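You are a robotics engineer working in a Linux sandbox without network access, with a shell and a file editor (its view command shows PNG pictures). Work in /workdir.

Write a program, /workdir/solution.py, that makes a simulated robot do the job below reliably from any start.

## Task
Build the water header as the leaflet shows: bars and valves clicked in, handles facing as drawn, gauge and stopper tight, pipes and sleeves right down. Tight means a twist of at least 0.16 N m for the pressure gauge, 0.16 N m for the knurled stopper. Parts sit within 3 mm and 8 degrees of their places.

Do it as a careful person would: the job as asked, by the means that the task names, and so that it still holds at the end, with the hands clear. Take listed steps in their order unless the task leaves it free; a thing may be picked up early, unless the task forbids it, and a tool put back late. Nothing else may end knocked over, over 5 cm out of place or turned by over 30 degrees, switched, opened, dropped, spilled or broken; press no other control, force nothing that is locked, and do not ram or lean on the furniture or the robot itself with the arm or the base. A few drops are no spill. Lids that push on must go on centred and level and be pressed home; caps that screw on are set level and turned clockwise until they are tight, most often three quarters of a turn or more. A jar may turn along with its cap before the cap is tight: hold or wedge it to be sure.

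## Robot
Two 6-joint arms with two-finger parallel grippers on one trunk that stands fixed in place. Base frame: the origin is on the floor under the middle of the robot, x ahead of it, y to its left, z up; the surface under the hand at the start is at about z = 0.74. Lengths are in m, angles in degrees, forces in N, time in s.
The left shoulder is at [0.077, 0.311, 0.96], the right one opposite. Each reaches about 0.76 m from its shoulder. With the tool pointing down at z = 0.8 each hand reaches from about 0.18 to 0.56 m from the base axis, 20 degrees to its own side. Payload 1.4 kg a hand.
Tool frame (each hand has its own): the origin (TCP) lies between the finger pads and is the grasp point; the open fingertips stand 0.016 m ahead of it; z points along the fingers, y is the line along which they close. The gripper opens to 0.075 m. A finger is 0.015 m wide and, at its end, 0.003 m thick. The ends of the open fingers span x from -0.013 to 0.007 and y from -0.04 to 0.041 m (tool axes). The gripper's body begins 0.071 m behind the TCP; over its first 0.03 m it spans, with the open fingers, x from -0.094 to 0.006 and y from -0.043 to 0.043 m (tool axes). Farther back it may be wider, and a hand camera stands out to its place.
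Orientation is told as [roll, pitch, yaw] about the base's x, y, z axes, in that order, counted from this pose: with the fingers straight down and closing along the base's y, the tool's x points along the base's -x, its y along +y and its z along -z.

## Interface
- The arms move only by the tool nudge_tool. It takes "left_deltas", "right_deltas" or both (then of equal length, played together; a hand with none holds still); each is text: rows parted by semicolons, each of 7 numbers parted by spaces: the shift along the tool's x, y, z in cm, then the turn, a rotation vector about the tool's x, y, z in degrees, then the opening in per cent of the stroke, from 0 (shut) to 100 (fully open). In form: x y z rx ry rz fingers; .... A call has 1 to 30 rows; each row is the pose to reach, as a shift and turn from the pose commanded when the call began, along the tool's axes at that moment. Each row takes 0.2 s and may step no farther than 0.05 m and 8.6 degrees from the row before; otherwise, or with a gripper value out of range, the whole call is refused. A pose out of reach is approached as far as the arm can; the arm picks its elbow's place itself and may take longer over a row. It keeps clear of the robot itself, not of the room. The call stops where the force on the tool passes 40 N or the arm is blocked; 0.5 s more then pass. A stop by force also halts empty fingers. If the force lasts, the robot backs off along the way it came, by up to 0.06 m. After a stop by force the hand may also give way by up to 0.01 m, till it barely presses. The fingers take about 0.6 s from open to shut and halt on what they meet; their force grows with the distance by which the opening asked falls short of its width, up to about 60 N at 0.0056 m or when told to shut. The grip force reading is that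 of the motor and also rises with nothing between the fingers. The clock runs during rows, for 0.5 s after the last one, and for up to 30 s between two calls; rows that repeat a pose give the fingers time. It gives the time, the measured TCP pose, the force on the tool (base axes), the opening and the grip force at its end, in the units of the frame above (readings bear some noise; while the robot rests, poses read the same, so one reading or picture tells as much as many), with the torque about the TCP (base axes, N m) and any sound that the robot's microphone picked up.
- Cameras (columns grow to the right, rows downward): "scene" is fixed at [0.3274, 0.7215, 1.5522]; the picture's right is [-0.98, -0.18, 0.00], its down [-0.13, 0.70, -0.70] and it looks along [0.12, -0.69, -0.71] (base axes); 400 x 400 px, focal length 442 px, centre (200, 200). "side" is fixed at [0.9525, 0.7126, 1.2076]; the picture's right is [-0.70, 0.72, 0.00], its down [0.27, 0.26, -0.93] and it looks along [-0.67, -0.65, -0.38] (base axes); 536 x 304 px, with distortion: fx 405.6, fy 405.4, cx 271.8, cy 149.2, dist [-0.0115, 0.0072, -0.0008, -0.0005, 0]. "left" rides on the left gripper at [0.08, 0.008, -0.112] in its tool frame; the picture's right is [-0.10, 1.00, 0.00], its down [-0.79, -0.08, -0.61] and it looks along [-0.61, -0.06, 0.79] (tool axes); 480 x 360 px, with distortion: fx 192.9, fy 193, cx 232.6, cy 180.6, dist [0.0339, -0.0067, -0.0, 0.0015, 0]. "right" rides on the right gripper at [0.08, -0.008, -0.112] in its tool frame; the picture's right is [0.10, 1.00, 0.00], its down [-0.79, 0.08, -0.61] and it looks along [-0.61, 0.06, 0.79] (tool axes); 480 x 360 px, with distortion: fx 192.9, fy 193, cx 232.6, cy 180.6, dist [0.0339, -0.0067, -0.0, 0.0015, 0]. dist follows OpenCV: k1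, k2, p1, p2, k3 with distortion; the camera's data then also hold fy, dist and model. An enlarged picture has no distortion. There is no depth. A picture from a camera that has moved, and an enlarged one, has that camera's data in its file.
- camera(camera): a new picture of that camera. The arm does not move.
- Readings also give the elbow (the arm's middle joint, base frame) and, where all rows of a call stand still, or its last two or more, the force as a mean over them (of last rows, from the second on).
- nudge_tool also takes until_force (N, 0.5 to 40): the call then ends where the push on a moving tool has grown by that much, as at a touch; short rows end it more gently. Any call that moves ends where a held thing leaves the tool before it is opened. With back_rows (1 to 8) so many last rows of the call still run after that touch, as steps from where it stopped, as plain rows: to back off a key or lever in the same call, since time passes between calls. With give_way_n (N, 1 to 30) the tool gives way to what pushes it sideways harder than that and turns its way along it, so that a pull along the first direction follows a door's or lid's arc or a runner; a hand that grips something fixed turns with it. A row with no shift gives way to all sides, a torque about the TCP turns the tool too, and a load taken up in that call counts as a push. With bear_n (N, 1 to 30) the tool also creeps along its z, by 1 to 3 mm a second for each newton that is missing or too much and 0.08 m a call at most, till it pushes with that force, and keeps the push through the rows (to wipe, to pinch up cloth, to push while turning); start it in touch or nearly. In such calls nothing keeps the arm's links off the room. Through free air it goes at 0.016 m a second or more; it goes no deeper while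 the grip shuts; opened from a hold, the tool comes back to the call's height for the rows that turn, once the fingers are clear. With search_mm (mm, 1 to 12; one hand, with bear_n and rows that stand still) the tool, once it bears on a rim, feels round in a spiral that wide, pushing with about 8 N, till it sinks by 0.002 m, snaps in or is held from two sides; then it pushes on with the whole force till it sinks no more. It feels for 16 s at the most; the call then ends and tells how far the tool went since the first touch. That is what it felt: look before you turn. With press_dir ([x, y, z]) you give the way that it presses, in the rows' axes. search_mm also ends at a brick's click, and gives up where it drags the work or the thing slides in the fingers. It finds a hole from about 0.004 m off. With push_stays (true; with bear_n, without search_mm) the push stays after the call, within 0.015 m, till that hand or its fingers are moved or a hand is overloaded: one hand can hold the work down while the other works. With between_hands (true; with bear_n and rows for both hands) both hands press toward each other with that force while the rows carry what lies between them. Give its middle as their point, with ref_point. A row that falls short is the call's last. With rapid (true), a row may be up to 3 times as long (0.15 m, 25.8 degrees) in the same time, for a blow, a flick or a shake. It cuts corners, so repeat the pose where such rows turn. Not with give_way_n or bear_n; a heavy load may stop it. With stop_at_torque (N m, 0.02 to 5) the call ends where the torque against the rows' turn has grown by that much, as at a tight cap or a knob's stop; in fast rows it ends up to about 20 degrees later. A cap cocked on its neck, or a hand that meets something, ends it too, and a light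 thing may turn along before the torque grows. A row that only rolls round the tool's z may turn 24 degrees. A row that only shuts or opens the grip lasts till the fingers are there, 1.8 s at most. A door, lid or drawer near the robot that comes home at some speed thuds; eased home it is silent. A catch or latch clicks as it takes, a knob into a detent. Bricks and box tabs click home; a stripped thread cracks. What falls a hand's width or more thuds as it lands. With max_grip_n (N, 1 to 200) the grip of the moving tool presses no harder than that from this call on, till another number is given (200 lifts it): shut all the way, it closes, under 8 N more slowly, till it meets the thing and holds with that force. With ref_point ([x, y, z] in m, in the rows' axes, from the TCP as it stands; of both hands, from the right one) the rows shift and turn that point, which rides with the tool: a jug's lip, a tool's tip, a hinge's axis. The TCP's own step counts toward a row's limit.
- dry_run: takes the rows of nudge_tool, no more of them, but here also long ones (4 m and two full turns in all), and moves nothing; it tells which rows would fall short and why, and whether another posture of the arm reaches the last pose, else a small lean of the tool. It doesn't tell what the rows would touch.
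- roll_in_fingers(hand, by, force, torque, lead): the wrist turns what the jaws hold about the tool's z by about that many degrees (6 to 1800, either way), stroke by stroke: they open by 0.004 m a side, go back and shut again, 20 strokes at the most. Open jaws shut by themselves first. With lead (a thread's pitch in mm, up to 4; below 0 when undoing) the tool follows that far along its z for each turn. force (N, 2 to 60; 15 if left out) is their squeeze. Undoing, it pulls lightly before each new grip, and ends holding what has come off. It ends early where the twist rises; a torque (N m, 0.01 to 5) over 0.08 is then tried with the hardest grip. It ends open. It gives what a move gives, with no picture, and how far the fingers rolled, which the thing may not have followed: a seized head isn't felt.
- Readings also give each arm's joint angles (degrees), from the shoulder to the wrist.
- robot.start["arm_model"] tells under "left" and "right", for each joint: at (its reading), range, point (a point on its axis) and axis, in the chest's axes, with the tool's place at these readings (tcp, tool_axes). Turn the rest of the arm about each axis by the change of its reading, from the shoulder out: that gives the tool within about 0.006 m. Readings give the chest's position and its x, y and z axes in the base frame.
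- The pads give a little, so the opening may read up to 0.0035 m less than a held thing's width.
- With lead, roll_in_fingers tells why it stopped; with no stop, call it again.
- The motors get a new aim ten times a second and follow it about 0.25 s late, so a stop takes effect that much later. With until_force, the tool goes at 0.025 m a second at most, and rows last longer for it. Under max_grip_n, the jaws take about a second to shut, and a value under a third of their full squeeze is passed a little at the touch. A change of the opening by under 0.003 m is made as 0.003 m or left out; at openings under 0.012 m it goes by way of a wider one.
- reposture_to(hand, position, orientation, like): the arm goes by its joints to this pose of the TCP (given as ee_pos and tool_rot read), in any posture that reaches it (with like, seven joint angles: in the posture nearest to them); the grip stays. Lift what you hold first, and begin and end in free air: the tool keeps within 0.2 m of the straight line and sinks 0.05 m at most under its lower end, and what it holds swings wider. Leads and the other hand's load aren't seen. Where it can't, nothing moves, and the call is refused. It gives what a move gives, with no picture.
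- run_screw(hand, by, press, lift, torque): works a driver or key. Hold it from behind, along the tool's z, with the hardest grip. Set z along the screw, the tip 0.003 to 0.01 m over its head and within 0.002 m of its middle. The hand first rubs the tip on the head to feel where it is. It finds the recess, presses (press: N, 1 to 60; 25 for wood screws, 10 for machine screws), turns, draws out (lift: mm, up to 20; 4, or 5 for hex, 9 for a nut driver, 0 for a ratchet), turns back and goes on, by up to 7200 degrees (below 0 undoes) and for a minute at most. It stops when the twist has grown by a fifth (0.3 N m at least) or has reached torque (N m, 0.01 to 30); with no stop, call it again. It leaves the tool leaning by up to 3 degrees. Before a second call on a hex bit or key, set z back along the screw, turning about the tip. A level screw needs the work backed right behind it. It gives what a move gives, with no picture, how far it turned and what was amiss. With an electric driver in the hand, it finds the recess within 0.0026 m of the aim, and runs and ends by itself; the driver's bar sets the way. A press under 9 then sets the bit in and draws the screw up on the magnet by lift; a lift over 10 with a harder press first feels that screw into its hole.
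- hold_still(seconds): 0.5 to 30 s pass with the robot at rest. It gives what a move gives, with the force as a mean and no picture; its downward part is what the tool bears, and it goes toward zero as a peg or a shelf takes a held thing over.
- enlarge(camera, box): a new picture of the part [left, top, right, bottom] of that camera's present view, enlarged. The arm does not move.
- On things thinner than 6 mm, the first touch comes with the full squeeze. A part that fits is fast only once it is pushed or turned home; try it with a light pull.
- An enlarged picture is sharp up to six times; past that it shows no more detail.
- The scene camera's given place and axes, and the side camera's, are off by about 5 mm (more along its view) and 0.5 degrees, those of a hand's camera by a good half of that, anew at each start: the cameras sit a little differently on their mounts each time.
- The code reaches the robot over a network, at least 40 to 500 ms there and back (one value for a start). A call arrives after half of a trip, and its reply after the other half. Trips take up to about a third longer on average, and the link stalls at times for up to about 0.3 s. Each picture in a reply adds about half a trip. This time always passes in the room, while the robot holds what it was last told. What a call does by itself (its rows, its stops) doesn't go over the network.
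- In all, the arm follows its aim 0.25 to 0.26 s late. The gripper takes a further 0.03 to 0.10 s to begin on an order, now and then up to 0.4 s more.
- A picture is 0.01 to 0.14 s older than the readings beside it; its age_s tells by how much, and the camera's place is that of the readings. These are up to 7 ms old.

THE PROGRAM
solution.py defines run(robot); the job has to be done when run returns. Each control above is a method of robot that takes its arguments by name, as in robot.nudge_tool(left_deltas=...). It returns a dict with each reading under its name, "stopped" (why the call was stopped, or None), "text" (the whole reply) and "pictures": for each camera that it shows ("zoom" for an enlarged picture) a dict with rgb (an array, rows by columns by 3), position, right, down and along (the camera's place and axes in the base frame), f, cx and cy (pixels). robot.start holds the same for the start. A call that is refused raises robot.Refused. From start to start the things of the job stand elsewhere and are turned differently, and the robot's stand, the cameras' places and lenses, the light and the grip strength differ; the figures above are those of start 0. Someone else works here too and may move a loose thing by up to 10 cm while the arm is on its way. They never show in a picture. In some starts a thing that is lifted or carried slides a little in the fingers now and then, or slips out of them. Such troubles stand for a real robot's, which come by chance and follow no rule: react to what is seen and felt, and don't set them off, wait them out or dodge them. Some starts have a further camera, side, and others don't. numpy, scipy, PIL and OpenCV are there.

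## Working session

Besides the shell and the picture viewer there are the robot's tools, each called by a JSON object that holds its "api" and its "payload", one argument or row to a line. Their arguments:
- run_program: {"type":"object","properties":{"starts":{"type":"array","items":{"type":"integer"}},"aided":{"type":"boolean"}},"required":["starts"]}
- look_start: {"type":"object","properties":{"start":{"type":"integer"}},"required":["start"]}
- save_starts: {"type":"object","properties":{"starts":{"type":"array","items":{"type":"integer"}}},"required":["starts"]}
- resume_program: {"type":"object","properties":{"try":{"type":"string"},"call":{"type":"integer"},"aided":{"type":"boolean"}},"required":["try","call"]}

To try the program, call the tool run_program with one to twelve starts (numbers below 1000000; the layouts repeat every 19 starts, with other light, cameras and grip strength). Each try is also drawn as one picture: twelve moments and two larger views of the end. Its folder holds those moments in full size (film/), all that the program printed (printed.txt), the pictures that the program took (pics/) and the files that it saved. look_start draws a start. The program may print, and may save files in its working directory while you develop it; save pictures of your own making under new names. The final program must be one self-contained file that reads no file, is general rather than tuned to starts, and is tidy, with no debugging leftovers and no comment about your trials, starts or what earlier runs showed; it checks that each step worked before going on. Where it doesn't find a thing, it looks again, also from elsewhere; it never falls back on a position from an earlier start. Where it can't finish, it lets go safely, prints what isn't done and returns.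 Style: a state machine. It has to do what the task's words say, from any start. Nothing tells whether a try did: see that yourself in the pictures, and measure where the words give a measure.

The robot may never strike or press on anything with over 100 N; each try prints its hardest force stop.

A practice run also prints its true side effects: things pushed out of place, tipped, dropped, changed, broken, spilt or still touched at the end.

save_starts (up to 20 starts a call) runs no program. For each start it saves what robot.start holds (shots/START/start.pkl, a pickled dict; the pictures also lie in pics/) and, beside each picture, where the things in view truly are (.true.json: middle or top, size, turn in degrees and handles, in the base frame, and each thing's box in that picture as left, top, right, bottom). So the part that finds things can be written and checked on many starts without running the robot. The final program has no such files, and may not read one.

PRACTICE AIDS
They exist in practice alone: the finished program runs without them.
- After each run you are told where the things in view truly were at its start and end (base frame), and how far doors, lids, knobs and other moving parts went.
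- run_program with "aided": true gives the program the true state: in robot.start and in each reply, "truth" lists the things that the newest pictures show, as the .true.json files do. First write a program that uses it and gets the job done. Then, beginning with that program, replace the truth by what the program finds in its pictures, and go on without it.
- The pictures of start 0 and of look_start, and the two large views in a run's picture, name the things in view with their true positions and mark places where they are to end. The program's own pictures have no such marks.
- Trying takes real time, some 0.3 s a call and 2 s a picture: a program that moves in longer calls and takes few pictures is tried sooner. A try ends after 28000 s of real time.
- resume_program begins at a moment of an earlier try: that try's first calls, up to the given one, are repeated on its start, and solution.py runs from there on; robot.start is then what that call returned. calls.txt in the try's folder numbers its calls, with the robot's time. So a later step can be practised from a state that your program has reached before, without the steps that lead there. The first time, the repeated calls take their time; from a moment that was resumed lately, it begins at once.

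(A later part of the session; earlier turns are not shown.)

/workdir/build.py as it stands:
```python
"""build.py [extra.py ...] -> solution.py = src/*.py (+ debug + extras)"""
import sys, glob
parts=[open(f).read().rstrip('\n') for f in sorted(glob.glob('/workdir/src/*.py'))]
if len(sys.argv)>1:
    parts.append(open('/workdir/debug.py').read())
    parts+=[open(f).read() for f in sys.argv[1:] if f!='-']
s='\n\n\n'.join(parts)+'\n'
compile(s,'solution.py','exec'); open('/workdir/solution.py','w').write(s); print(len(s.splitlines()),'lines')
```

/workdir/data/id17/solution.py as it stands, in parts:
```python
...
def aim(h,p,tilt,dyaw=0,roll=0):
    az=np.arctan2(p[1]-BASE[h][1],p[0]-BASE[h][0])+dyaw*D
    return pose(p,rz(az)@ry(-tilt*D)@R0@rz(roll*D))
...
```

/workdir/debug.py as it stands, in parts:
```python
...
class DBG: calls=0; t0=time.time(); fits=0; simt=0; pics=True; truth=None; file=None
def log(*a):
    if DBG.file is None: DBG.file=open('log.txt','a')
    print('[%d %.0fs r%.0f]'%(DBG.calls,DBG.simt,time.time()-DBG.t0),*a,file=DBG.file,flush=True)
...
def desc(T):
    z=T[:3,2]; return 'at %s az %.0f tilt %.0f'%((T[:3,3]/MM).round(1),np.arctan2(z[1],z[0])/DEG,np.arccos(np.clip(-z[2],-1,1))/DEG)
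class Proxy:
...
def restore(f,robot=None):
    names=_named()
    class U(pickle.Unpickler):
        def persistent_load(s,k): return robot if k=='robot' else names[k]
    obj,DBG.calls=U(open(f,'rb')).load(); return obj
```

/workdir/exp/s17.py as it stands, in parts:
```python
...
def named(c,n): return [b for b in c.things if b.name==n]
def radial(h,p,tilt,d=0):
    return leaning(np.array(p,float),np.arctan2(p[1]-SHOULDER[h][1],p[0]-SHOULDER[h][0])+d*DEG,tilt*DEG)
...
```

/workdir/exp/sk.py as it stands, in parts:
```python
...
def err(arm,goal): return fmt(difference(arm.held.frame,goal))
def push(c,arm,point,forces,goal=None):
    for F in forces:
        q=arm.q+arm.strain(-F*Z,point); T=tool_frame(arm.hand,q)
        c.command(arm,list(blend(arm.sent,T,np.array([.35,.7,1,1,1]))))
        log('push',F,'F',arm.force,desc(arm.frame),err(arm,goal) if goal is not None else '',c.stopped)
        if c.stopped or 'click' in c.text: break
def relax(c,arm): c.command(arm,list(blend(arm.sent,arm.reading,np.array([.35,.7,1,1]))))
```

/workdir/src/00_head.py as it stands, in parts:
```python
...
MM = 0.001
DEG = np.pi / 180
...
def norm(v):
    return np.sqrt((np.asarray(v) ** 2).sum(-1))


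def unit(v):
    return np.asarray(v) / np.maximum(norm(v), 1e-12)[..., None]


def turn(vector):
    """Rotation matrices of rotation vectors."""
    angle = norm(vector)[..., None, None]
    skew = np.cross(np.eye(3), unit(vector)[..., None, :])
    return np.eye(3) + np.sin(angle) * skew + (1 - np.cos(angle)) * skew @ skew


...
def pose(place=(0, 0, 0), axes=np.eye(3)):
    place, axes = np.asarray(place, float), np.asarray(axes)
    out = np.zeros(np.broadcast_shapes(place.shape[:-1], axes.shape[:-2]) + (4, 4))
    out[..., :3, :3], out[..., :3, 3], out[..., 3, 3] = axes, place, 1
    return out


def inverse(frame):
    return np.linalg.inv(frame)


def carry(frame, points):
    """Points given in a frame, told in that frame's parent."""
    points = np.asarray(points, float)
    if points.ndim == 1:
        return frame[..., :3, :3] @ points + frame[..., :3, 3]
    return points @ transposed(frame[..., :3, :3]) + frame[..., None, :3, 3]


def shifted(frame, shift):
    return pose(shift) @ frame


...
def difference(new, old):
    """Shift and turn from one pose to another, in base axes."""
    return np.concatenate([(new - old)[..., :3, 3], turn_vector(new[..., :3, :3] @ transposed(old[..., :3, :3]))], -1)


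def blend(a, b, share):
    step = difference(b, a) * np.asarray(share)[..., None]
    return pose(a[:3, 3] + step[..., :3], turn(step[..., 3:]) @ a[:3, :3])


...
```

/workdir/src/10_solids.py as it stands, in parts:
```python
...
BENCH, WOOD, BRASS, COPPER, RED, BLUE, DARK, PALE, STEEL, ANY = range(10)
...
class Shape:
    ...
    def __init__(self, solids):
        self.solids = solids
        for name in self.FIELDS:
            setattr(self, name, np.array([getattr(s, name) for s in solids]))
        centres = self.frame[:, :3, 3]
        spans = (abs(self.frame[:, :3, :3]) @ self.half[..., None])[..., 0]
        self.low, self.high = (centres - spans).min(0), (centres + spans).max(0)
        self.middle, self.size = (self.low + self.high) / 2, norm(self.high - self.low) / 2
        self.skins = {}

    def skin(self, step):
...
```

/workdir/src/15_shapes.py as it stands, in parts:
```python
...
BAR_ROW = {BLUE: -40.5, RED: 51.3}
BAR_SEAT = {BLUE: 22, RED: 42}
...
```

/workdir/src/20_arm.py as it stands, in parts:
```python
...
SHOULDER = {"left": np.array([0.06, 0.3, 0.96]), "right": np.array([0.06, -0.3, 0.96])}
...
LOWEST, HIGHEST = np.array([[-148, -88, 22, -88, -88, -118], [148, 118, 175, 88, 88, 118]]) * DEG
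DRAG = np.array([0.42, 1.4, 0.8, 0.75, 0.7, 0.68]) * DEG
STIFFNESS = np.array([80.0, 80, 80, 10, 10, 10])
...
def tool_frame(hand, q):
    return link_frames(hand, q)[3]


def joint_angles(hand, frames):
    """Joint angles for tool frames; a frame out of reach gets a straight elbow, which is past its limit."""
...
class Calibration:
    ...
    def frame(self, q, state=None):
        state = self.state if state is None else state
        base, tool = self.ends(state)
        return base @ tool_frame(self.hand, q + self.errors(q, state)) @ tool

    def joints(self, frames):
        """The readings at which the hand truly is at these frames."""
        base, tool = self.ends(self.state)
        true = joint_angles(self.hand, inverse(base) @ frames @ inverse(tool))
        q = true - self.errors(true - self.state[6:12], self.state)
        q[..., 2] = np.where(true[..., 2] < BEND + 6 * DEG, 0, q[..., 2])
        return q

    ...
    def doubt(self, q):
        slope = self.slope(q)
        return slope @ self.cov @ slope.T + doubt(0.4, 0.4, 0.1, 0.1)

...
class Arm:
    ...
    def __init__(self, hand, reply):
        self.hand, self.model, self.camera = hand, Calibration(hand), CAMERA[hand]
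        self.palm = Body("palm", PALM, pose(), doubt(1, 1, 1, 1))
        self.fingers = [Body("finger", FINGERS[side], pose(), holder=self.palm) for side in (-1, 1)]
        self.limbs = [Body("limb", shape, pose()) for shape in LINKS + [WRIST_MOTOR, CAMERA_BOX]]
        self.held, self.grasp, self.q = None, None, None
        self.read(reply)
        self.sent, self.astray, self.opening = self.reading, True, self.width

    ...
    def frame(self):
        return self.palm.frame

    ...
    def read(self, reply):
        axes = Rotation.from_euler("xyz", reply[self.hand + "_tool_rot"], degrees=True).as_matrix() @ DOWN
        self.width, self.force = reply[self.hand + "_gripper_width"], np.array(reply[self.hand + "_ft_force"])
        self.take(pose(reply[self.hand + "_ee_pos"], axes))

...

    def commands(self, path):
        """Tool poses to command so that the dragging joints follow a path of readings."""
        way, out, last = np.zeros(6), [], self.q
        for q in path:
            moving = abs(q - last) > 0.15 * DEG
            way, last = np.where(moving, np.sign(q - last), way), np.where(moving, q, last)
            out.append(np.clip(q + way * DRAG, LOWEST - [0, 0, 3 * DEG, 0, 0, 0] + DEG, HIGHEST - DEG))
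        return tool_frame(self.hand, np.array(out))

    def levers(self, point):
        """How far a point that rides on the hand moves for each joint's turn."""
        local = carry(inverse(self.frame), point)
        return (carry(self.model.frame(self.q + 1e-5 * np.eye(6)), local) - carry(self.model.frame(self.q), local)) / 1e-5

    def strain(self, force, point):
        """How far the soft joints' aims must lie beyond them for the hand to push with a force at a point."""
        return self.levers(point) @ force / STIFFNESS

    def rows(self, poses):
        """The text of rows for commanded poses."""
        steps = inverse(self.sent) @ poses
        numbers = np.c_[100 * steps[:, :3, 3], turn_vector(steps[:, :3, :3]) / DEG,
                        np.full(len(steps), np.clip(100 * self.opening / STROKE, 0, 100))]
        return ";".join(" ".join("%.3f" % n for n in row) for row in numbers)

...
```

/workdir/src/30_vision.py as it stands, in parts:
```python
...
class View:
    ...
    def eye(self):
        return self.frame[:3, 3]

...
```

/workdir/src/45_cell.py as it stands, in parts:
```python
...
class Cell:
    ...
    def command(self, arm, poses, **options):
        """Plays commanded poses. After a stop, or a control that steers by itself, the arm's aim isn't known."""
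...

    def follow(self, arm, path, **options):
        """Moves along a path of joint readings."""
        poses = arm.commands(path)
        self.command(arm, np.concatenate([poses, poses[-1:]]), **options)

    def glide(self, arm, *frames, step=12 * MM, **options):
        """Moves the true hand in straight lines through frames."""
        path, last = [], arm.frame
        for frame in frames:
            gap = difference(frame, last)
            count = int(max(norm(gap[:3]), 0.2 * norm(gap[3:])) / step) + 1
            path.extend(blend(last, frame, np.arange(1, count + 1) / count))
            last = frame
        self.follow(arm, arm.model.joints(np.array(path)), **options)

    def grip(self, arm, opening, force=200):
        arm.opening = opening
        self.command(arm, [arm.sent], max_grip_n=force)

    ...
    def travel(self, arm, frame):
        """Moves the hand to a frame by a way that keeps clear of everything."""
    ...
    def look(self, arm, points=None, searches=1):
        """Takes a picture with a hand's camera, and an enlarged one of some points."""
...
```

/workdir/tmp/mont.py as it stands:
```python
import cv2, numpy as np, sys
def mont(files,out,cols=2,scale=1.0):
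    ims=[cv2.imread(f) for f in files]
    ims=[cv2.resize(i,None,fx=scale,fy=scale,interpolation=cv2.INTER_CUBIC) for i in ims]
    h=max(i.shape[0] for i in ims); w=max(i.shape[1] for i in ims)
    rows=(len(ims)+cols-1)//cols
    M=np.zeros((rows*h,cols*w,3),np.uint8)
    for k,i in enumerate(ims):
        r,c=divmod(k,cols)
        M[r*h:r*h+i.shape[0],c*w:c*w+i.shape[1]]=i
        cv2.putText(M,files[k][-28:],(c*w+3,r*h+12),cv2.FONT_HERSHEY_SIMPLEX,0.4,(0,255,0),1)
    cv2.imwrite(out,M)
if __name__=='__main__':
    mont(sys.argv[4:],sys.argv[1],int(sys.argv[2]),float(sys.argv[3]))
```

```bash
cd /workdir; cat > L <<'E'
#!/bin/bash
cut -c1-${2:-230} /workdir/runs/$1*/log.txt | grep -v "call .* {} F.*| *\(.* joints allow a turn[^/]*\)\?$" | sed 's/[a-z]* joints allow a turn.*\]//'
E
chmod +x L; ./L 013; python tmp/mont.py tmp/m.png 3 1 runs/013_start17/fit/*.jpg
```

```text
[26 0s r25] [ 22.75  25.05 123.63  -5.19  15.38  16.97] [-21.98  50.08  72.86  19.14  -6.61 -13.1 ] [0.02 0.03]
[27 34s r25]    call nudge_tool left {'max_grip_n': 200} F [2.7, 1.5, 0.5] w 0.0409 | 
[29 37s r28]    fit left moved [-0.4  2.   0.3] mm [-0.2 -0.1  0.5] deg sup 0.81 n 1037 0.2s 
[30 37s r29]    fit left moved [0.4 0.3 0.2] mm [ 0.  -0.1 -0. ] deg sup 0.88 n 621 0.1s 
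[31 39s r32] approach [-2.6  0.5 -0.1] mm [-0.   0.5  0.3] deg dq [ 0.15 -0.24  0.15  0.48 -0.22 -0.16]
[33 43s r36] approach [ 0.6 -0.  -0. ] mm [-0.  -0.  -0.3] deg dq [ 0.04  0.12 -0.19  0.12  0.22  0.25]
[34 44s r37]    call nudge_tool left {'max_grip_n': 200} F [-6.5, -0.6, 3.5] w 0.0235 | 
[35 45s r39] gripped 0.0235 [ 1.8  0.2 -0. ] mm [ 0.1 -0.2 -0.3] deg
[37 47s r44]    fit left moved [-0.3  0.1 -1.7] mm [-0.1  0.4 -0. ] deg sup 0.76 n 1099 0.1s held 0.80
[38 47s r45]    fit left moved [-0.3 -0.1  0. ] mm [ 0.1 -0.1  0. ] deg sup 0.82 n 634 0.0s held 0.82
[38 47s r45] grasp vs plan [ 2.2 -0.3  0.2] mm [-0.2  0.8 -0.8] deg F [ 0.4  0.2 -8.1]
[38 47s r45] checkpoint held
[40 52s r52]    fit left moved [-1.1  1.6 -0.5] mm [-0.  -0.  -0.2] deg sup 0.83 n 762 0.1s held 0.78
[41 52s r53]    fit left moved [-0. -0. -0.] mm [ 0. -0. -0.] deg sup 0.83 n 762 0.1s held 0.79
[41 52s r53] above [-18.3   3.1  21.8] mm [ 0.8  3.7 -0.8] deg
[41 52s r53] checkpoint above
[43 56s r58] down [-6.2  0.7 18.2] mm [ 0.1  1.3 -0.3] deg [-2.4  1.7  5. ]
[45 60s r63] down [-4.5 -0.5 17.6] mm [-0.3  0.9 -0.5] deg [-0.2  1.5  7.1]
[47 63s r68] down [-4.4 -0.2 17.6] mm [-0.3  1.1 -0.2] deg [-0.2  1.4  5.9]
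[48 63s r70]    fit left moved [-0.2  1.1  1.2] mm [-0.1 -0.2 -0. ] deg sup 0.68 n 826 0.1s held 0.50
[48 63s r70] seen [-3.6  0.8 18.5] mm [-0.3  1.3  0.1] deg
[49 65s r72] push 4 F [-2.9  1.5  3.5] at [592.9  97.1 845.1] az -10 tilt 35 [-4.4  1.6 18.1] mm [-0.5  1.6  0.1] deg None
[50 67s r75] push 8 F [-1.6  2.   7.3] at [592.2  97.2 844. ] az -10 tilt 35 [-5.2  1.7 17. ] mm [-0.5  1.8  0.1] deg None
[51 68s r77] push 12 F [ 0.6 -0.1 11.6] at [591.4  97.9 842.2] az -10 tilt 35 [-6.2  2.5 15.1] mm [-0.4  2.1  0.1] deg None
[52 70s r81] push 16 F [ 2.8 -0.5 15.2] at [590.   97.3 840.7] az -10 tilt 34 [-7.9  2.  13.6] mm [-0.3  2.5 -0.1] deg None
[53 72s r85]    call nudge_tool left {} F [-1.6, 0.8, 3.3] w 0.0233 |  / stops so far: 1 / stopped in row 5 (left hand): the arm was blocked; the commanded pose is now
[53 72s r85] push 20 F [-1.6  0.8  3.3] at [592.7  96.9 845.4] az -10 tilt 35 [-4.6  1.4 18.4] mm [-0.6  1.6  0.1] deg stopped in row 5 (left hand): the arm was blocked; the commanded pose is now the measured one
[54 74s r87]    call nudge_tool left {} F [-2.2, 1.3, 1.5] w 0.0233 |  / stops so far: 1
[55 74s r88]    fit left moved [ 0.1 -0.5 -0.8] mm [ 0.1 -0.1 -0. ] deg sup 0.69 n 821 0.1s held 0.51
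[55 74s r88] seen [-3.4  0.9 18.5] mm [-0.4  1.7  0.2] deg
[56 75s r89]    call nudge_tool left {'max_grip_n': 200} F [-4.3, 2.4, 0.1] w 0.0405 |  / stops so far: 1
[57 77s r91]    call nudge_tool left {} F [9.7, -3.4, -0.6] w 0.0405 |  / stops so far: 1
[58 77s r91]    fit left moved [-0.8  0.6 -1.6] mm [-0.  -0.3  0. ] deg sup 0.67 n 761 0.1s 
[58 77s r91] end [-3.2  0.2 22. ] mm [-1.4  2.9 -0.6] deg
[58 77s r91] checkpoint end
```

View /workdir/tmp/m.png

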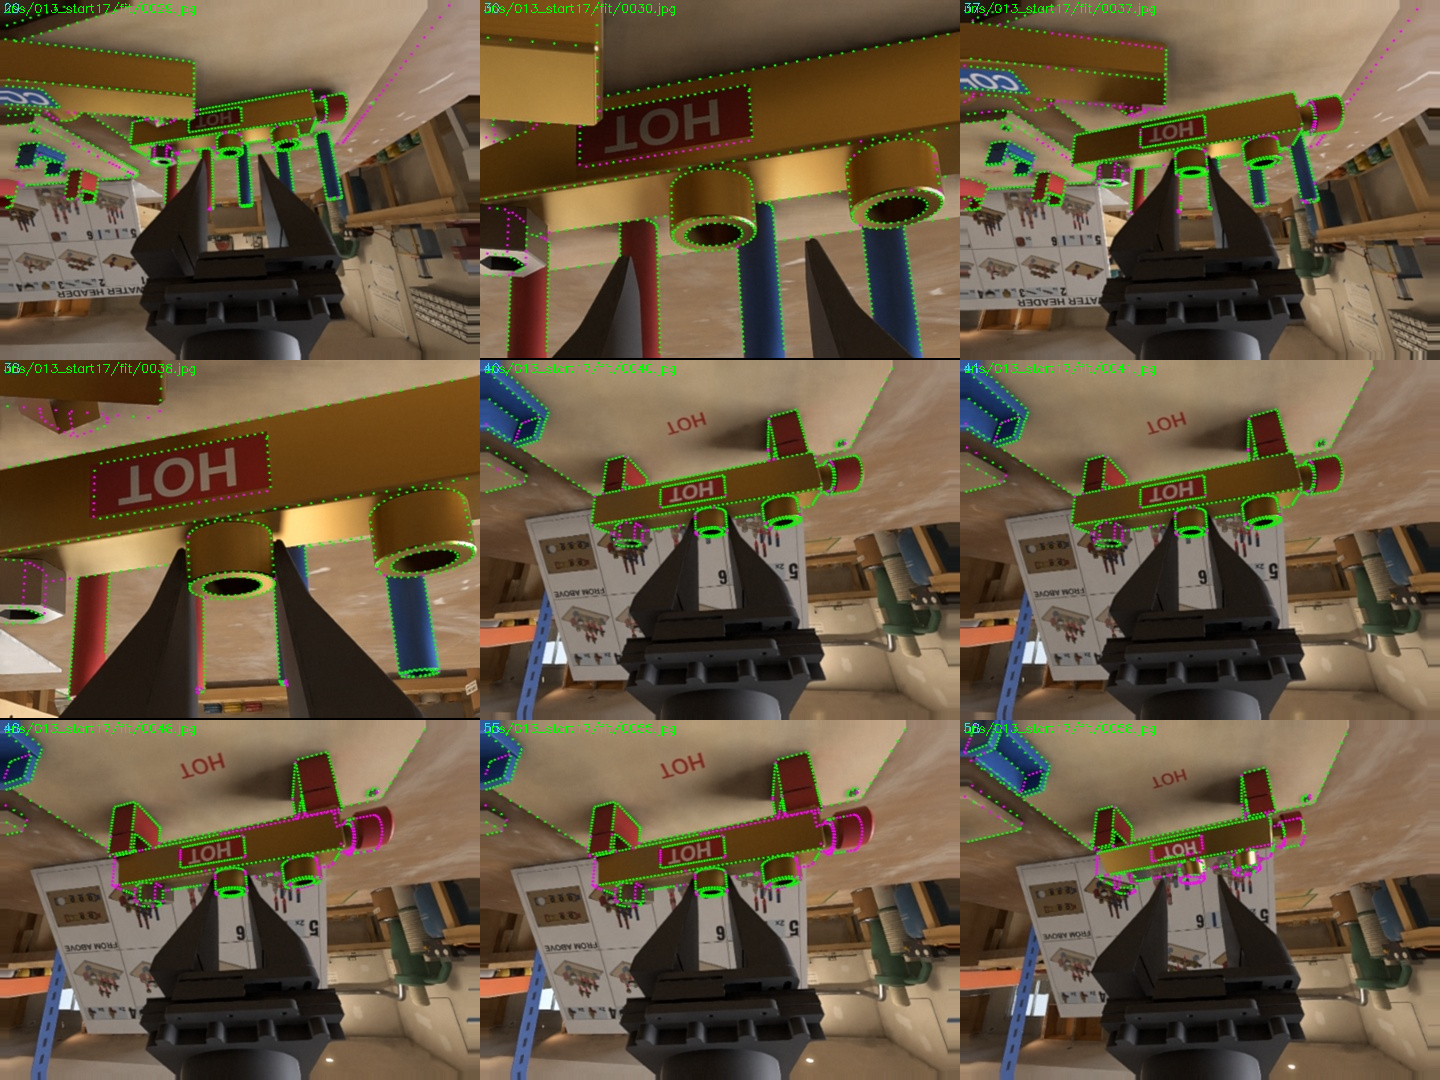

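```bash
cd /workdir; cat > exp/e3.py <<'E'
def run(robot):
    robot=Proxy(robot); DBG.verbose=True
    c=restore('/workdir/runs/012_start17/ck/0026_setup.pkl',robot); arm=c.arms[0]; c.grip(arm,0)
    for P,tilt,ratio in(([.57,.085,.768],35,0),([.57,.085,.768],35,.25),([.57,.085,.768],35,.5),([.48,.1,.768],10,0)):
        T=radial('left',P,tilt); c.travel(arm,shifted(T,.04*Z)); c.glide(arm,shifted(T,-.003*Z))
        out=unit((T[:3,3]-SHOULDER['left'])*[1,1,0]); tip=carry(arm.frame,[0,0,.016])
        for F in (5,10,14,17,19,21,23,26,29,32,35,38):
            dq=arm.strain(F*(ratio*out-Z),tip); C=tool_frame('left',arm.q+dq)
            c.command(arm,list(blend(arm.sent,C,np.array([.5,1,1,1,1,1]))))
            d=difference(C,arm.reading)
            if not c.stopped: log(tilt,ratio,F,'dq',dq/DEG,'off %.0f mm %.1f deg'%(norm(d[:3])/MM,norm(d[3:])/DEG),'F',arm.force,desc(arm.frame))
            else: log(F,dq/DEG,c.text[-600:]); break
        else: relax(c,arm)
        c.glide(arm,shifted(T,.04*Z))
E
python build.py exp/s17.py exp/sk.py exp/e3.py
```

```text
1275 lines
```

{"api": "resume_program", "payload": {
  "try": "012_start17",
  "call": 26,
  "aided": true
}}

```text
start 17: the program ran to its end; ended at 126 s after 52 calls; force stops 0; side effects: none; picture: runs/014_start17/film.png
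truly, at the start (base frame, m): blue pipe stub middle [0.524, 0.539, 0.796], turned -82.0 degrees; copper sleeve middle [0.389, -0.329, 0.764], turned -91.0 degrees; blue pipe stub middle [0.53, 0.49, 0.796], turned -82.0 degrees; copper sleeve middle [0.391, -0.279, 0.764], turned -91.0 degrees; blue pipe stub middle [0.537, 0.44, 0.796], turned -82.0 degrees; copper sleeve middle [0.392, -0.229, 0.764], turned -91.0 degrees; red pipe stub middle [0.543, 0.391, 0.796], turned -82.0 degrees; copper sleeve middle [0.393, -0.179, 0.764], turned -91.0 degrees; red pipe stub middle [0.55, 0.341, 0.796], turned -82.0 degrees; copper sleeve middle [0.394, -0.129, 0.764], turned -91.0 degrees; cold water bar middle [0.389, 0.289, 0.77], turned 75.0 degrees; blue handled valve middle [0.463, -0.131, 0.778], turned -91.0 degrees; blue handled valve middle [0.462, -0.181, 0.778], turned -91.0 degrees; blue handled valve middle [0.461, -0.231, 0.778], turned -91.0 degrees; hot water bar middle [0.462, 0.431, 0.777], turned -82.0 degrees; red handled valve middle [0.459, -0.281, 0.778], turned -91.0 degrees
truly, at the end (base frame, m): blue pipe stub middle [0.524, 0.539, 0.796], turned -82.0 degrees; copper sleeve middle [0.389, -0.329, 0.764], turned -91.0 degrees; blue pipe stub middle [0.53, 0.49, 0.796], turned -82.0 degrees; copper sleeve middle [0.391, -0.279, 0.764], turned -91.0 degrees; blue pipe stub middle [0.537, 0.44, 0.796], turned -82.0 degrees; copper sleeve middle [0.392, -0.229, 0.764], turned -91.0 degrees; red pipe stub middle [0.543, 0.391, 0.796], turned -82.0 degrees; copper sleeve middle [0.393, -0.179, 0.764], turned -91.0 degrees; red pipe stub middle [0.55, 0.341, 0.796], turned -82.0 degrees; copper sleeve middle [0.394, -0.129, 0.764], turned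 -91.0 degrees; cold water bar middle [0.389, 0.289, 0.77], turned 75.0 degrees; blue handled valve middle [0.463, -0.131, 0.778], turned -91.0 degrees; blue handled valve middle [0.462, -0.181, 0.778], turned -91.0 degrees; blue handled valve middle [0.461, -0.231, 0.778], turned -91.0 degrees; hot water bar middle [0.462, 0.431, 0.777], turned -82.0 degrees; red handled valve middle [0.459, -0.281, 0.778], turned -91.0 degrees
```

```bash
cd /workdir; ./L 014 200 | grep -v "stops so far: [0-9]*$" | grep -v "^left_\|^right_\|^chest"
```

```text
[27 34s r3]    call nudge_tool left {'max_grip_n': 200} F [5.2, 1.5, 1.3] w 0.0 | 
[30 42s r9] 35 0 5 dq [-0.    1.91  1.16  3.11 -0.01  0.  ] off 38 mm 6.1 deg F [ 1.2 -0.4  6.2] at [566.1  87.5 768.5] az -23 tilt 34
[31 44s r11] 35 0 10 dq [-0.    3.82  2.32  6.24 -0.05  0.02] off 75 mm 12.0 deg F [-0.3 -0.8  8.4] at [564.9  88.  766.9] az -23 tilt 34
[32 46s r12] 35 0 14 dq [-0.01  5.35  3.25  8.71 -0.07  0.03] off 104 mm 17.0 deg F [ 2.5 -1.4 13. ] at [563.1  87.9 765.1] az -23 tilt 33
[33 48s r14]    call nudge_tool left {} F [-1.4, 1.4, 2.7] w 0.0 |  / stops so far: 1 / stopped in row 6 (left hand): the arm was blocked
[33 48s r14] 17 [-0.01  6.49  3.94 10.62 -0.03 -0.01] _tool_rot: [-0.1, -11.9, -28.0]

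stopped in row 6 (left hand): the arm was blocked (hand on something outside); the commanded pose is now the measured one
[38 56s r21] 35 0.25 5 dq [-0.    1.74  0.84  1.39 -0.01  0.  ] off 28 mm 3.9 deg F [-2.   1.2  5.6] at [569.4  86.7 768.8] az -23 tilt 34
[39 57s r22] 35 0.25 10 dq [-0.01  3.47  1.68  2.77 -0.02  0.01] off 55 mm 7.7 deg F [-0.8 -0.5  8.3] at [568.8  86.7 767.4] az -23 tilt 34
[40 59s r24] 35 0.25 14 dq [-0.01  4.86  2.35  3.89 -0.01  0.  ] off 77 mm 11.0 deg F [-1.1 -0.8 13.4] at [568.1  86.  766.5] az -23 tilt 34
[41 61s r25] 35 0.25 17 dq [-0.01  5.91  2.85  4.74  0.06 -0.03] off 94 mm 13.4 deg F [-1.1  0.5 16. ] at [567.6  86.  765.8] az -23 tilt 34
[42 63s r27] 35 0.25 19 dq [-0.01  6.6   3.18  5.32  0.09 -0.04] off 105 mm 15.0 deg F [-1.9  2.2 17.9] at [566.9  85.  765. ] az -23 tilt 33
[43 65s r28] 35 0.25 21 dq [-0.01  7.3   3.51  5.89  0.23 -0.09] off 116 mm 16.7 deg F [-2.5  1.6 19.3] at [567.   85.5 764.2] az -23 tilt 33
[44 67s r30] 35 0.25 23 dq [-0.01  7.99  3.84  6.48  0.14 -0.07] off 126 mm 18.1 deg F [-7.5  3.3 23.5] at [566.   85.7 763.5] az -23 tilt 33
[45 68s r32] 35 0.25 26 dq [-0.02  9.03  4.35  7.37  0.2  -0.09] off 140 mm 20.4 deg F [-2.5  0.5 24.9] at [564.4  87.3 761.2] az -23 tilt 33
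[46 70s r33] 35 0.25 29 dq [-0.02 10.08  4.84  8.38  0.08 -0.05] off 154 mm 22.6 deg F [-4.4  2.1 26.2] at [562.2  88.  756.7] az -23 tilt 32
[47 72s r34]    call nudge_tool left {} F [-2.8, 1.8, 5.7] w 0.0 |  / stops so far: 2 / stopped in row 4 (left hand): the arm was blocked
[47 72s r34] 32 [-0.02 11.12  5.33  9.32  0.16 -0.07] [-0.1, -11.9, -28.0]

stopped in row 4 (left hand): the arm was blocked (hand on something outside); the commanded pose is now the measured one
[52 79s r40] 35 0.5 5 dq [-0.    1.53  0.5  -0.31 -0.01  0.  ] off 18 mm 1.7 deg F [ 1.8 -0.5  5.6] at [564.6  87.9 769. ] az -23 tilt 34
[53 81s r42] 35 0.5 10 dq [-0.    3.07  1.   -0.62 -0.03  0.01] off 35 mm 3.3 deg F [ 0.2 -0.9  8.2] at [564.4  88.5 768.3] az -23 tilt 34
[54 83s r43] 35 0.5 14 dq [-0.01  4.3   1.39 -0.85 -0.08  0.01] off 49 mm 4.8 deg F [-1.4  0.2 13.1] at [564.1  88.3 767.2] az -23 tilt 34
[55 85s r44] 35 0.5 17 dq [-0.01  5.22  1.69 -0.96 -0.06  0.01] off 60 mm 5.9 deg F [-2.9  1.7 16.3] at [564.   88.1 766.5] az -23 tilt 34
[56 86s r46] 35 0.5 19 dq [-0.01  5.83  1.89 -1.03 -0.02  0.  ] off 67 mm 6.7 deg F [-2.9  1.1 18.9] at [563.4  87.6 766.2] az -23 tilt 34
[57 88s r47] 35 0.5 21 dq [-0.01  6.45  2.09 -1.07  0.06 -0.01] off 75 mm 7.5 deg F [-3.9  2.3 21.3] at [563.3  87.5 765.6] az -23 tilt 34
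[58 90s r49] 35 0.5 23 dq [-0.01  7.06  2.28 -1.14  0.03  0.  ] off 82 mm 8.1 deg F [-6.8  3.6 22.5] at [563.4  87.2 765. ] az -23 tilt 34
[59 92s r51] 35 0.5 26 dq [-0.01  7.98  2.58 -1.34  0.07  0.  ] off 92 mm 9.2 deg F [-10.4   5.4  24.7] at [563.1  87.5 764.1] az -23 tilt 34
[60 94s r52] 35 0.5 29 dq [-0.01  8.9   2.88 -1.35  0.05  0.  ] off 103 mm 10.3 deg F [-9.7  3.9 27.9] at [563.   87.1 763.6] az -23 tilt 34
[61 96s r53] 35 0.5 32 dq [-0.02  9.82  3.17 -1.54  0.19 -0.02] off 111 mm 11.3 deg F [-11.5   4.5  30. ] at [562.   87.6 760.9] az -23 tilt 34
[62 97s r55]    call nudge_tool left {} F [-4.2, 1.7, 6.6] w 0.0 |  / stops so far: 3 / stopped in row 5 (left hand): the arm was blocked
[62 97s r55] 35 [-0.02 10.74  3.46 -1.38  0.13 -0.  ] ool_rot: [-0.1, -11.9, -28.1]

stopped in row 5 (left hand): the arm was blocked (hand on something outside); the commanded pose is now the measured one
[67 106s r62] 10 0 5 dq [-0.    1.58  0.82 -0.01 -0.01  0.  ] off 19 mm 2.4 deg F [-1.9  1.2  5.5] at [478.  100.8 768.8] az -26 tilt 10
[68 108s r64] 10 0 10 dq [-0.    3.16  1.64 -0.   -0.04  0.01] off 36 mm 4.7 deg F [-3.3  1.2  8.5] at [478.1 101.6 767.8] az -26 tilt 9
[69 110s r65] 10 0 14 dq [-0.01  4.42  2.29 -0.02 -0.12  0.02] off 51 mm 6.6 deg F [-2.8  1.4 12.4] at [477.4 101.3 766.8] az -27 tilt 9
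[70 112s r67] 10 0 17 dq [-0.01  5.36  2.78 -0.01 -0.09  0.02] off 62 mm 8.0 deg F [-0.8 -0.7 16.9] at [477.2 101.2 766.3] az -27 tilt 9
[71 114s r68] 10 0 19 dq [-0.01  6.    3.1  -0.04 -0.08  0.02] off 70 mm 9.1 deg F [ 2.5 -0.3 18.3] at [477.1 101.  766. ] az -27 tilt 9
[72 115s r69] 10 0 21 dq [-0.01  6.63  3.43 -0.05 -0.06  0.02] off 77 mm 9.9 deg F [-0.9  0.9 20.7] at [477.  101.  765.5] az -27 tilt 9
[73 117s r70] 10 0 23 dq [-0.01  7.26  3.75 -0.1  -0.06  0.02] off 84 mm 10.9 deg F [ 1.6 -0.7 21.7] at [477.  101.3 765.1] az -27 tilt 9
[74 119s r72] 10 0 26 dq [-0.01  8.2   4.24 -0.09 -0.11  0.03] off 95 mm 12.2 deg F [-1.4  0.8 24.5] at [476.3 101.  764.6] az -27 tilt 9
[75 121s r73] 10 0 29 dq [-0.01  9.15  4.72 -0.09 -0.03  0.01] off 103 mm 13.6 deg F [ 2.6 -1.4 27.5] at [474.3 101.5 762.7] az -27 tilt 9
[76 123s r75] 10 0 32 dq [-0.01 10.1   5.22  0.11  0.05  0.  ] off 112 mm 14.8 deg F [ 2.9 -2.4 29.7] at [472.5 102.7 757.8] az -27 tilt 8
[77 124s r76]    call nudge_tool left {} F [-1.0, 0.0, 5.0] w 0.0 |  / stops so far: 4 / stopped in row 4 (left hand): the arm was blocke
[77 124s r76] 35 [-0.01 11.04  5.66  0.04 -0.02  0.01] ht_tool_rot: [-0.1, -11.9, -28.1]

stopped in row 4 (left hand): the arm was blocked (hand on something outside); the commanded pose is now the measured one
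```

```bash
cd /workdir
python - <<'E'
p='/workdir/src/20_arm.py'; s=open(p).read()
a=s.index('    def commands(self, path):'); b=s.index('    def rows(self, poses):')
s=s[:a]+'''    def levers(self, q, point):
        """How far a point, given in tool axes, moves for each joint's turn."""
        q = q[..., None, :]
        return (carry(self.model.frame(q + 1e-5 * np.eye(6)), point) - carry(self.model.frame(q), point)) / 1e-5

    def strain(self, q, force, point):
        """How far the soft joints' aims must lie beyond them for the hand to push with a force at a point."""
        return self.levers(q, point) @ force / STIFFNESS

    def droop(self, q):
        """The strain that bears the load's weight."""
        if not self.held:
            return 0 * q
        return self.strain(q, self.weight * Z, carry(inverse(self.grasp), self.held.shape.centroid))

    def aims(self, path):
        """Joint aims that make the dragging joints follow a path of readings."""
        way, out, last = np.zeros(6), [], self.q
        for q in path:
            moving = abs(q - last) > 0.06 * DEG
            way, last = np.where(moving, np.sign(q - last), way), np.where(moving, q, last)
            out.append(q + self.lag.mean(0) + way * (self.lag[1] - self.lag[0]) / 2)
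        self.way = way
        return np.array(out) + self.droop(path)

    def learn_lag(self, aim, start):
        """After a free move: keeps how far each joint that moved has stayed behind its aim."""
        lag = aim - self.q - self.droop(self.q)
        for joint in np.nonzero((self.q - start) * self.way > 0.25 * DEG)[0]:
            way, drag = self.way[joint], DRAG[joint]
            side = int(way > 0)
            seen = np.clip(lag[joint], way * drag - 0.7 * drag, way * drag + 0.7 * drag)
            self.lag[side, joint] += 0.7 * (seen - self.lag[side, joint])

'''+s[b:]
s=s.replace('''        self.held, self.grasp, self.q = None, None, None
''','''        self.held, self.grasp, self.weight, self.q = None, None, 0.0, None
        self.lag, self.way = np.array([-DRAG, DRAG]), np.zeros(6)
''')
open(p,'w').write(s)
p='/workdir/src/10_solids.py'; s=open(p).read()
s=s.replace('''        self.skins = {}
''','''        self.centroid = np.average(centres, 0, self.half.prod(1))
        self.skins = {}
''')
open(p,'w').write(s)
p='/workdir/src/45_cell.py'; s=open(p).read()
a=s.index('    def follow(self'); b=s.index('    def glide(self')
s=s[:a]+'''    def strive(self, arm, aims, **options):
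        """Plays aims for the joints."""
        self.command(arm, tool_frame(arm.hand, np.clip(aims, LOWEST - 2 * DEG * np.eye(6)[2], HIGHEST)), **options)

    def follow(self, arm, path, free=True, **options):
        """Moves along a path of joint readings; free tells that nothing is touched at its end."""
        aims, start = arm.aims(path), arm.q
        self.strive(arm, np.vstack([aims, aims[-1]]), **options)
        if free and not self.stopped:
            arm.learn_lag(aims[-1], start if len(path) < 4 else path[-4])

'''+s[b:]
open(p,'w').write(s)
p='/workdir/exp/sk.py'; s=open(p).read()
s=s.replace("arm.strain(-F*Z,point)","arm.strain(arm.q,-F*Z,carry(inverse(arm.frame),point))")
open(p,'w').write(s)
E
cat > exp/e4.py <<'E'
def lags(arm): return (joint_angles(arm.hand,arm.sent)-arm.q-arm.droop(arm.q))/DEG
def run(robot):
    robot=Proxy(robot)
    c=restore('/workdir/runs/013_start17/ck/0038_held.pkl',robot); arm=c.arms[0]; board=named(c,'board')[0]
    for a in c.arms: a.lag=np.array([-DRAG,DRAG]); a.weight=0
    arm.weight=1; u=arm.droop(arm.q)/DEG; arm.weight=0; log('unit',u,'lags',lags(arm))
    arm.weight=4
    bar=arm.held; goal=board.frame@pose(np.array([BAR_ROW[RED],0,BAR_SEAT[RED]+13.5])*MM)
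    c.travel(arm,shifted(goal,.07*Z)@arm.grasp); bar.cov=doubt(1,1,1,1); c.look(arm); log('above',err(arm,goal),lags(arm),arm.droop(arm.q)/DEG/4)
    for step in(5,3,8):
        c.glide(arm,shifted(goal,.075*Z)@arm.grasp); log('up',err(arm,goal),lags(arm))
        for h in np.arange(62,24,-step):
            q=arm.q; c.glide(arm,shifted(goal,h*MM*Z)@arm.grasp); log(h,err(arm,goal),'lag',lags(arm),'moved',(arm.q-q)/DEG)
E
python build.py exp/s17.py exp/sk.py exp/e4.py
```

```text
1298 lines
```

{"api": "resume_program", "payload": {
  "try": "013_start17",
  "call": 38,
  "aided": true
}}

```text
start 17: the program ran to its end; ended at 85 s after 31 calls; force stops 0; side effects: mf hot is still touched; mf hot does not stay where it was left; picture: runs/015_start17/film.png
truly, at the start (base frame, m): blue pipe stub middle [0.524, 0.539, 0.796], turned -82.0 degrees; copper sleeve middle [0.389, -0.329, 0.764], turned -91.0 degrees; blue pipe stub middle [0.53, 0.49, 0.796], turned -82.0 degrees; copper sleeve middle [0.391, -0.279, 0.764], turned -91.0 degrees; blue pipe stub middle [0.537, 0.44, 0.796], turned -82.0 degrees; copper sleeve middle [0.392, -0.229, 0.764], turned -91.0 degrees; red pipe stub middle [0.543, 0.391, 0.796], turned -82.0 degrees; copper sleeve middle [0.393, -0.179, 0.764], turned -91.0 degrees; red pipe stub middle [0.55, 0.341, 0.796], turned -82.0 degrees; copper sleeve middle [0.394, -0.129, 0.764], turned -91.0 degrees; cold water bar middle [0.389, 0.289, 0.77], turned 75.0 degrees; blue handled valve middle [0.463, -0.131, 0.778], turned -91.0 degrees; blue handled valve middle [0.462, -0.181, 0.778], turned -91.0 degrees; blue handled valve middle [0.461, -0.231, 0.778], turned -91.0 degrees; hot water bar middle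 [0.462, 0.431, 0.777], turned -82.0 degrees; red handled valve middle [0.459, -0.281, 0.778], turned -91.0 degrees
truly, at the end (base frame, m): blue pipe stub middle [0.524, 0.539, 0.796], turned -82.0 degrees; copper sleeve middle [0.389, -0.329, 0.764], turned -91.0 degrees; blue pipe stub middle [0.53, 0.49, 0.796], turned -82.0 degrees; copper sleeve middle [0.391, -0.279, 0.764], turned -91.0 degrees; blue pipe stub middle [0.537, 0.44, 0.796], turned -82.0 degrees; copper sleeve middle [0.392, -0.229, 0.764], turned -91.0 degrees; red pipe stub middle [0.543, 0.391, 0.796], turned -82.0 degrees; copper sleeve middle [0.393, -0.179, 0.764], turned -91.0 degrees; red pipe stub middle [0.55, 0.341, 0.796], turned -82.0 degrees; copper sleeve middle [0.394, -0.129, 0.764], turned -91.0 degrees; cold water bar middle [0.389, 0.289, 0.77], turned 77.0 degrees; blue handled valve middle [0.463, -0.131, 0.778], turned -91.0 degrees; blue handled valve middle [0.462, -0.181, 0.778], turned -91.0 degrees; blue handled valve middle [0.461, -0.231, 0.778], turned -91.0 degrees; hot water bar middle [0.601, 0.098, 0.832], turned -90.0 degrees; red handled valve middle [0.459, -0.281, 0.778], turned -91.0 degrees
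```

```bash
cd /workdir; ./L 015 200; cat runs/013_start17/calls.txt | sed -n '1,2p;36,40p'
```

```text
[38 0s r21] unit [ 0.   -0.27 -0.21 -0.5   0.14 -0.01] lags [ 0.05 -2.49 -2.31 -1.08  0.27 -0.11]
[40 52s r27]    fit left moved [-2.3  0.9 -0.6] mm [ 0.1 -0.2 -0.3] deg sup 0.85 n 850 0.1s held 0.81
[40 52s r27] above [-5.7 -2.2 67.9] mm [ 0.3  1.  -0.9] deg [ 0.05  1.82 -0.45 -0.13 -0.58 -0.84] [ 0.   -0.4  -0.26 -0.62 -0.07 -0.01]
[41 53s r29] up [-1.7 -0.4 76.2] mm [ 0.1  0.3 -0.2] deg [ 0.49 -1.26 -0.66  0.18 -0.72 -0.79]
[42 55s r30] 62 [-2.1  1.  62.6] mm [ 0.3  0.7 -0.1] deg lag [ 0.38  1.65  1.02 -1.78 -0.82 -0.2 ] moved [ 0.11  0.61  1.83 -2.03  0.02  0.1 ]
[43 56s r31] 57 [-1.6  0.5 57.8] mm [ 0.2  0.4 -0. ] deg lag [ 0.14  1.72  1.14 -1.85 -0.63 -0.81] moved [-0.08  0.02  1.19 -1.49 -0.17 -0.09]
[44 57s r32] 52 [-2.7  0.7 50.6] mm [ 0.2  0.4 -0.1] deg lag [ 0.15  1.91  0.49 -1.35  0.01 -0.14] moved [-0.01 -0.    1.69 -1.69  0.05  0.07]
[45 58s r33] 47 [-2.   0.6 46.2] mm [ 0.2  0.6 -0. ] deg lag [ 0.12  1.53  1.02 -2.17  0.01 -0.77] moved [ 0.03  0.6  -0.14 -0.25 -0.   -0.09]
[46 59s r34] 42 [ 1.5 -1.2 46.6] mm [-0.1 -0.3  0. ] deg lag [ 0.16  1.65  1.46 -1.82  0.06 -0.  ] moved [-0.04  0.03  0.28 -1.24 -0.05 -0.03]
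[47 60s r36] 37 [-2.2  1.  35.4] mm [0.2 0.3 0. ] deg lag [ 0.44  1.76  0.59 -1.29  0.09 -0.07] moved [ 0.04  0.14  2.05 -1.56 -0.02  0.08]
[48 61s r37] 32 [-1.7  0.2 31.3] mm [ 0.1  0.4 -0. ] deg lag [ 0.13  1.52  0.89 -1.84  0.66 -0.04] moved [-0.01  0.51 -0.01 -0.43  0.11 -0.02]
[49 62s r38] 27 [ 0.3 -0.5 30.1] mm [-0.1 -0.2 -0.1] deg lag [ 0.12  1.82  0.88 -1.47 -0.05 -0.07] moved [ 0.01 -0.02  0.63 -1.23  0.01  0.04]
[50 64s r40] up [-2.8  0.6 59.9] mm [ 0.4  1.1 -0. ] deg [ 0.15 -2.41 -1.89  1.26  0.   -0.06]
[51 65s r42] 62 [-0.9  0.4 56.6] mm [0.3 0.6 0.1] deg lag [ 0.13 -2.82  1.21 -1.7   0.13  0.05] moved [ 0.02  0.05  0.89 -1.44 -0.12 -0.06]
[52 66s r43] 59 [-2.8  1.1 49.7] mm [ 0.3  0.7 -0.1] deg lag [ 0.1  -2.55  0.13 -0.72  0.66  0.61] moved [ 0.03 -0.17  1.84 -1.6   0.16  0.17]
[53 67s r44] 56 [-1.8  0.3 51.3] mm [0.2 0.4 0.1] deg lag [ 0.17 -2.37 -1.52  0.14  0.1   0.05] moved [-0.07 -0.07 -0.11 -0.12 -0.13 -0.16]
[54 68s r45] 53 [-1.3  1.2 49.7] mm [ 0.2  0.5 -0.1] deg lag [ 0.33 -2.32  0.36 -1.05  0.57  0.5 ] moved [ 0.15  0.08  0.23 -0.34  0.22  0.28]
[55 69s r46] 50 [-1.4 -0.2 50.1] mm [ 0.2  0.3 -0.1] deg lag [-0.13 -2.08  0.63 -1.48 -0.66 -0.85] moved [-0.17 -0.1   0.18 -0.26 -0.15 -0.1 ]
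[56 70s r47] 47 [-3.1  2.2 39.4] mm [0.3 0.6 0.1] deg lag [ 0.36  1.36 -0.66 -0.66  0.08 -0.74] moved [ 0.14  0.33  1.72 -1.63 -0.05 -0.11]
[57 71s r48] 44 [-2.2  1.1 41.2] mm [ 0.1  0.4 -0.1] deg lag [ 0.05 -0.25 -1.82  0.24  0.58 -0.19] moved [-0.01 -0.12 -0.05 -0.17  0.19  0.13]
[58 72s r50] 41 [-1.6  1.8 41. ] mm [0.2 0.3 0.2] deg lag [ 0.04  1.66 -1.49 -1.09 -0.56 -0.72] moved [ 0.01 -0.    0.09 -0.14 -0.23 -0.13]
[59 73s r51] 38 [-0.7 -1.5 39.5] mm [-0.1 -0.1 -0.2] deg lag [-0.08  1.66  0.14 -0.73  0.61 -0.12] moved [-0.2   0.17  0.25 -0.88  0.21  0.07]
[60 74s r52] 35 [-0.1  1.4 37.5] mm [ 0.1 -0.   0.1] deg lag [ 0.32  1.71  0.29 -1.08 -0.62 -0.13] moved [ 0.24  0.12  0.19 -0.17 -0.15  0.01]
[61 75s r54] 32 [-0.9 -1.8 36.6] mm [-0.  -0.  -0.2] deg lag [-0.03  1.75  0.71 -1.51  0.65 -0.14] moved [-0.28  0.15 -0.05 -0.12  0.11  0.02]
[62 76s r55] 29 [ 1.   0.5 33.2] mm [-0.  -0.1  0.1] deg lag [ 0.34  1.6   0.85 -1.39  0.   -0.13] moved [ 0.27  0.34  0.23 -0.66 -0.04 -0.01]
[63 77s r56] 26 [ 1.2 -1.4 29.6] mm [-0.2 -0.5 -0.1] deg lag [-0.06  1.88  0.26 -0.86  0.04 -0.14] moved [-0.18  0.05  0.95 -1.41 -0.04  0.01]
[64 79s r58] up [-1.6  1.7 69.7] mm [0.2 0.4 0.1] deg [ 0.27 -2.09 -2.22  1.6   0.03 -0.13]
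[65 80s r60] 62 [-0.3 -1.3 61.9] mm [-0.1 -0.2 -0.1] deg lag [-0.01  1.72 -0.17 -0.46  0.05 -0.1 ] moved [-0.24  0.2   1.72 -2.54 -0.02 -0.  ]
[66 82s r61] 54 [ 0.1  1.  57.5] mm [-0.  -0.1  0.1] deg lag [ 0.26  1.88  0.41 -0.99 -0.   -0.11] moved [ 0.24  0.16  0.67 -0.74  0.05  0.02]
[67 82s r62] 46 [ 0.9 -1.9 50. ] mm [-0.  -0.1 -0.2] deg lag [-0.03  1.44  1.44 -1.72 -0.05 -0.17] moved [-0.22  0.83  0.25 -1.09  0.05  0.06]
[68 84s r63] 38 [ 3.3 -0.1 42.8] mm [-0.2 -0.4  0.1] deg lag [ 0.24  1.36  1.51 -1.73  0.02 -0.76] moved [ 0.24  0.45  1.01 -1.76 -0.07 -0.07]
[69 85s r65] 30 [-1.3 -0.6 30.1] mm [ 0.  0. -0.] deg lag [-0.02  1.61  0.67 -1.11  0.1  -0.06] moved [-0.25  0.13  2.54 -2.24 -0.08 -0.04]
1 0.8 s reposture_to
2 3.9 s nudge_tool
36 46.8 s nudge_tool
37 46.9 s camera
38 47.2 s enlarge
39 52.0 s nudge_tool
40 52.2 s camera
```

```bash
cd /workdir; cat > exp/e5.py <<'E'
def lags(arm): return (joint_angles(arm.hand,arm.sent)-arm.q-arm.droop(arm.q))/DEG
def run(robot):
    robot=Proxy(robot)
    c=restore('/workdir/runs/012_start17/ck/0026_setup.pkl',robot); arm=c.arms[0]
    for a in c.arms: a.lag=np.array([-DRAG,DRAG]); a.weight=0
    T=radial('left',[.58,.085,.88],35); c.travel(arm,T); q0=arm.q
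    for j,amps in((3,np.arange(1.2,3.3,.3)),(2,np.arange(1.2,3.0,.3)),(4,np.arange(.8,2.1,.3))):
        for s in(1,-1):
            out=[]
            for A in amps:
                for rep in range(2):
                    q=arm.q; e=np.eye(6)[j]*s*A*DEG
                    c.strive(arm,np.array([q+e,q])); d=(arm.q-q)/DEG; out.append('%.1f:%.2f(%.2f)'%(A,d[j],abs(np.delete(d,j)).max()))
                if abs(d[j])>.6: break
            log('j',j+1,s,*out)
E
python build.py exp/s17.py exp/sk.py exp/e5.py
```

```text
1300 lines
```

{"api": "resume_program", "payload": {
  "try": "012_start17",
  "call": 26,
  "aided": true
}}

```text
start 17: the program ran to its end; ended at 95 s after 57 calls; force stops 0; side effects: none; picture: runs/016_start17/film.png
truly, at the start (base frame, m): blue pipe stub middle [0.524, 0.539, 0.796], turned -82.0 degrees; copper sleeve middle [0.389, -0.329, 0.764], turned -91.0 degrees; blue pipe stub middle [0.53, 0.49, 0.796], turned -82.0 degrees; copper sleeve middle [0.391, -0.279, 0.764], turned -91.0 degrees; blue pipe stub middle [0.537, 0.44, 0.796], turned -82.0 degrees; copper sleeve middle [0.392, -0.229, 0.764], turned -91.0 degrees; red pipe stub middle [0.543, 0.391, 0.796], turned -82.0 degrees; copper sleeve middle [0.393, -0.179, 0.764], turned -91.0 degrees; red pipe stub middle [0.55, 0.341, 0.796], turned -82.0 degrees; copper sleeve middle [0.394, -0.129, 0.764], turned -91.0 degrees; cold water bar middle [0.389, 0.289, 0.77], turned 75.0 degrees; blue handled valve middle [0.463, -0.131, 0.778], turned -91.0 degrees; blue handled valve middle [0.462, -0.181, 0.778], turned -91.0 degrees; blue handled valve middle [0.461, -0.231, 0.778], turned -91.0 degrees; hot water bar middle [0.462, 0.431,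 0.777], turned -82.0 degrees; red handled valve middle [0.459, -0.281, 0.778], turned -91.0 degrees
truly, at the end (base frame, m): blue pipe stub middle [0.524, 0.539, 0.796], turned -82.0 degrees; copper sleeve middle [0.389, -0.329, 0.764], turned -91.0 degrees; blue pipe stub middle [0.53, 0.49, 0.796], turned -82.0 degrees; copper sleeve middle [0.391, -0.279, 0.764], turned -91.0 degrees; blue pipe stub middle [0.537, 0.44, 0.796], turned -82.0 degrees; copper sleeve middle [0.392, -0.229, 0.764], turned -91.0 degrees; red pipe stub middle [0.543, 0.391, 0.796], turned -82.0 degrees; copper sleeve middle [0.393, -0.179, 0.764], turned -91.0 degrees; red pipe stub middle [0.55, 0.341, 0.796], turned -82.0 degrees; copper sleeve middle [0.394, -0.129, 0.764], turned -91.0 degrees; cold water bar middle [0.389, 0.289, 0.77], turned 75.0 degrees; blue handled valve middle [0.463, -0.131, 0.778], turned -91.0 degrees; blue handled valve middle [0.462, -0.181, 0.778], turned -91.0 degrees; blue handled valve middle [0.461, -0.231, 0.778], turned -91.0 degrees; hot water bar middle [0.462, 0.431, 0.777], turned -82.0 degrees; red handled valve middle [0.459, -0.281, 0.778], turned -91.0 degrees
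```

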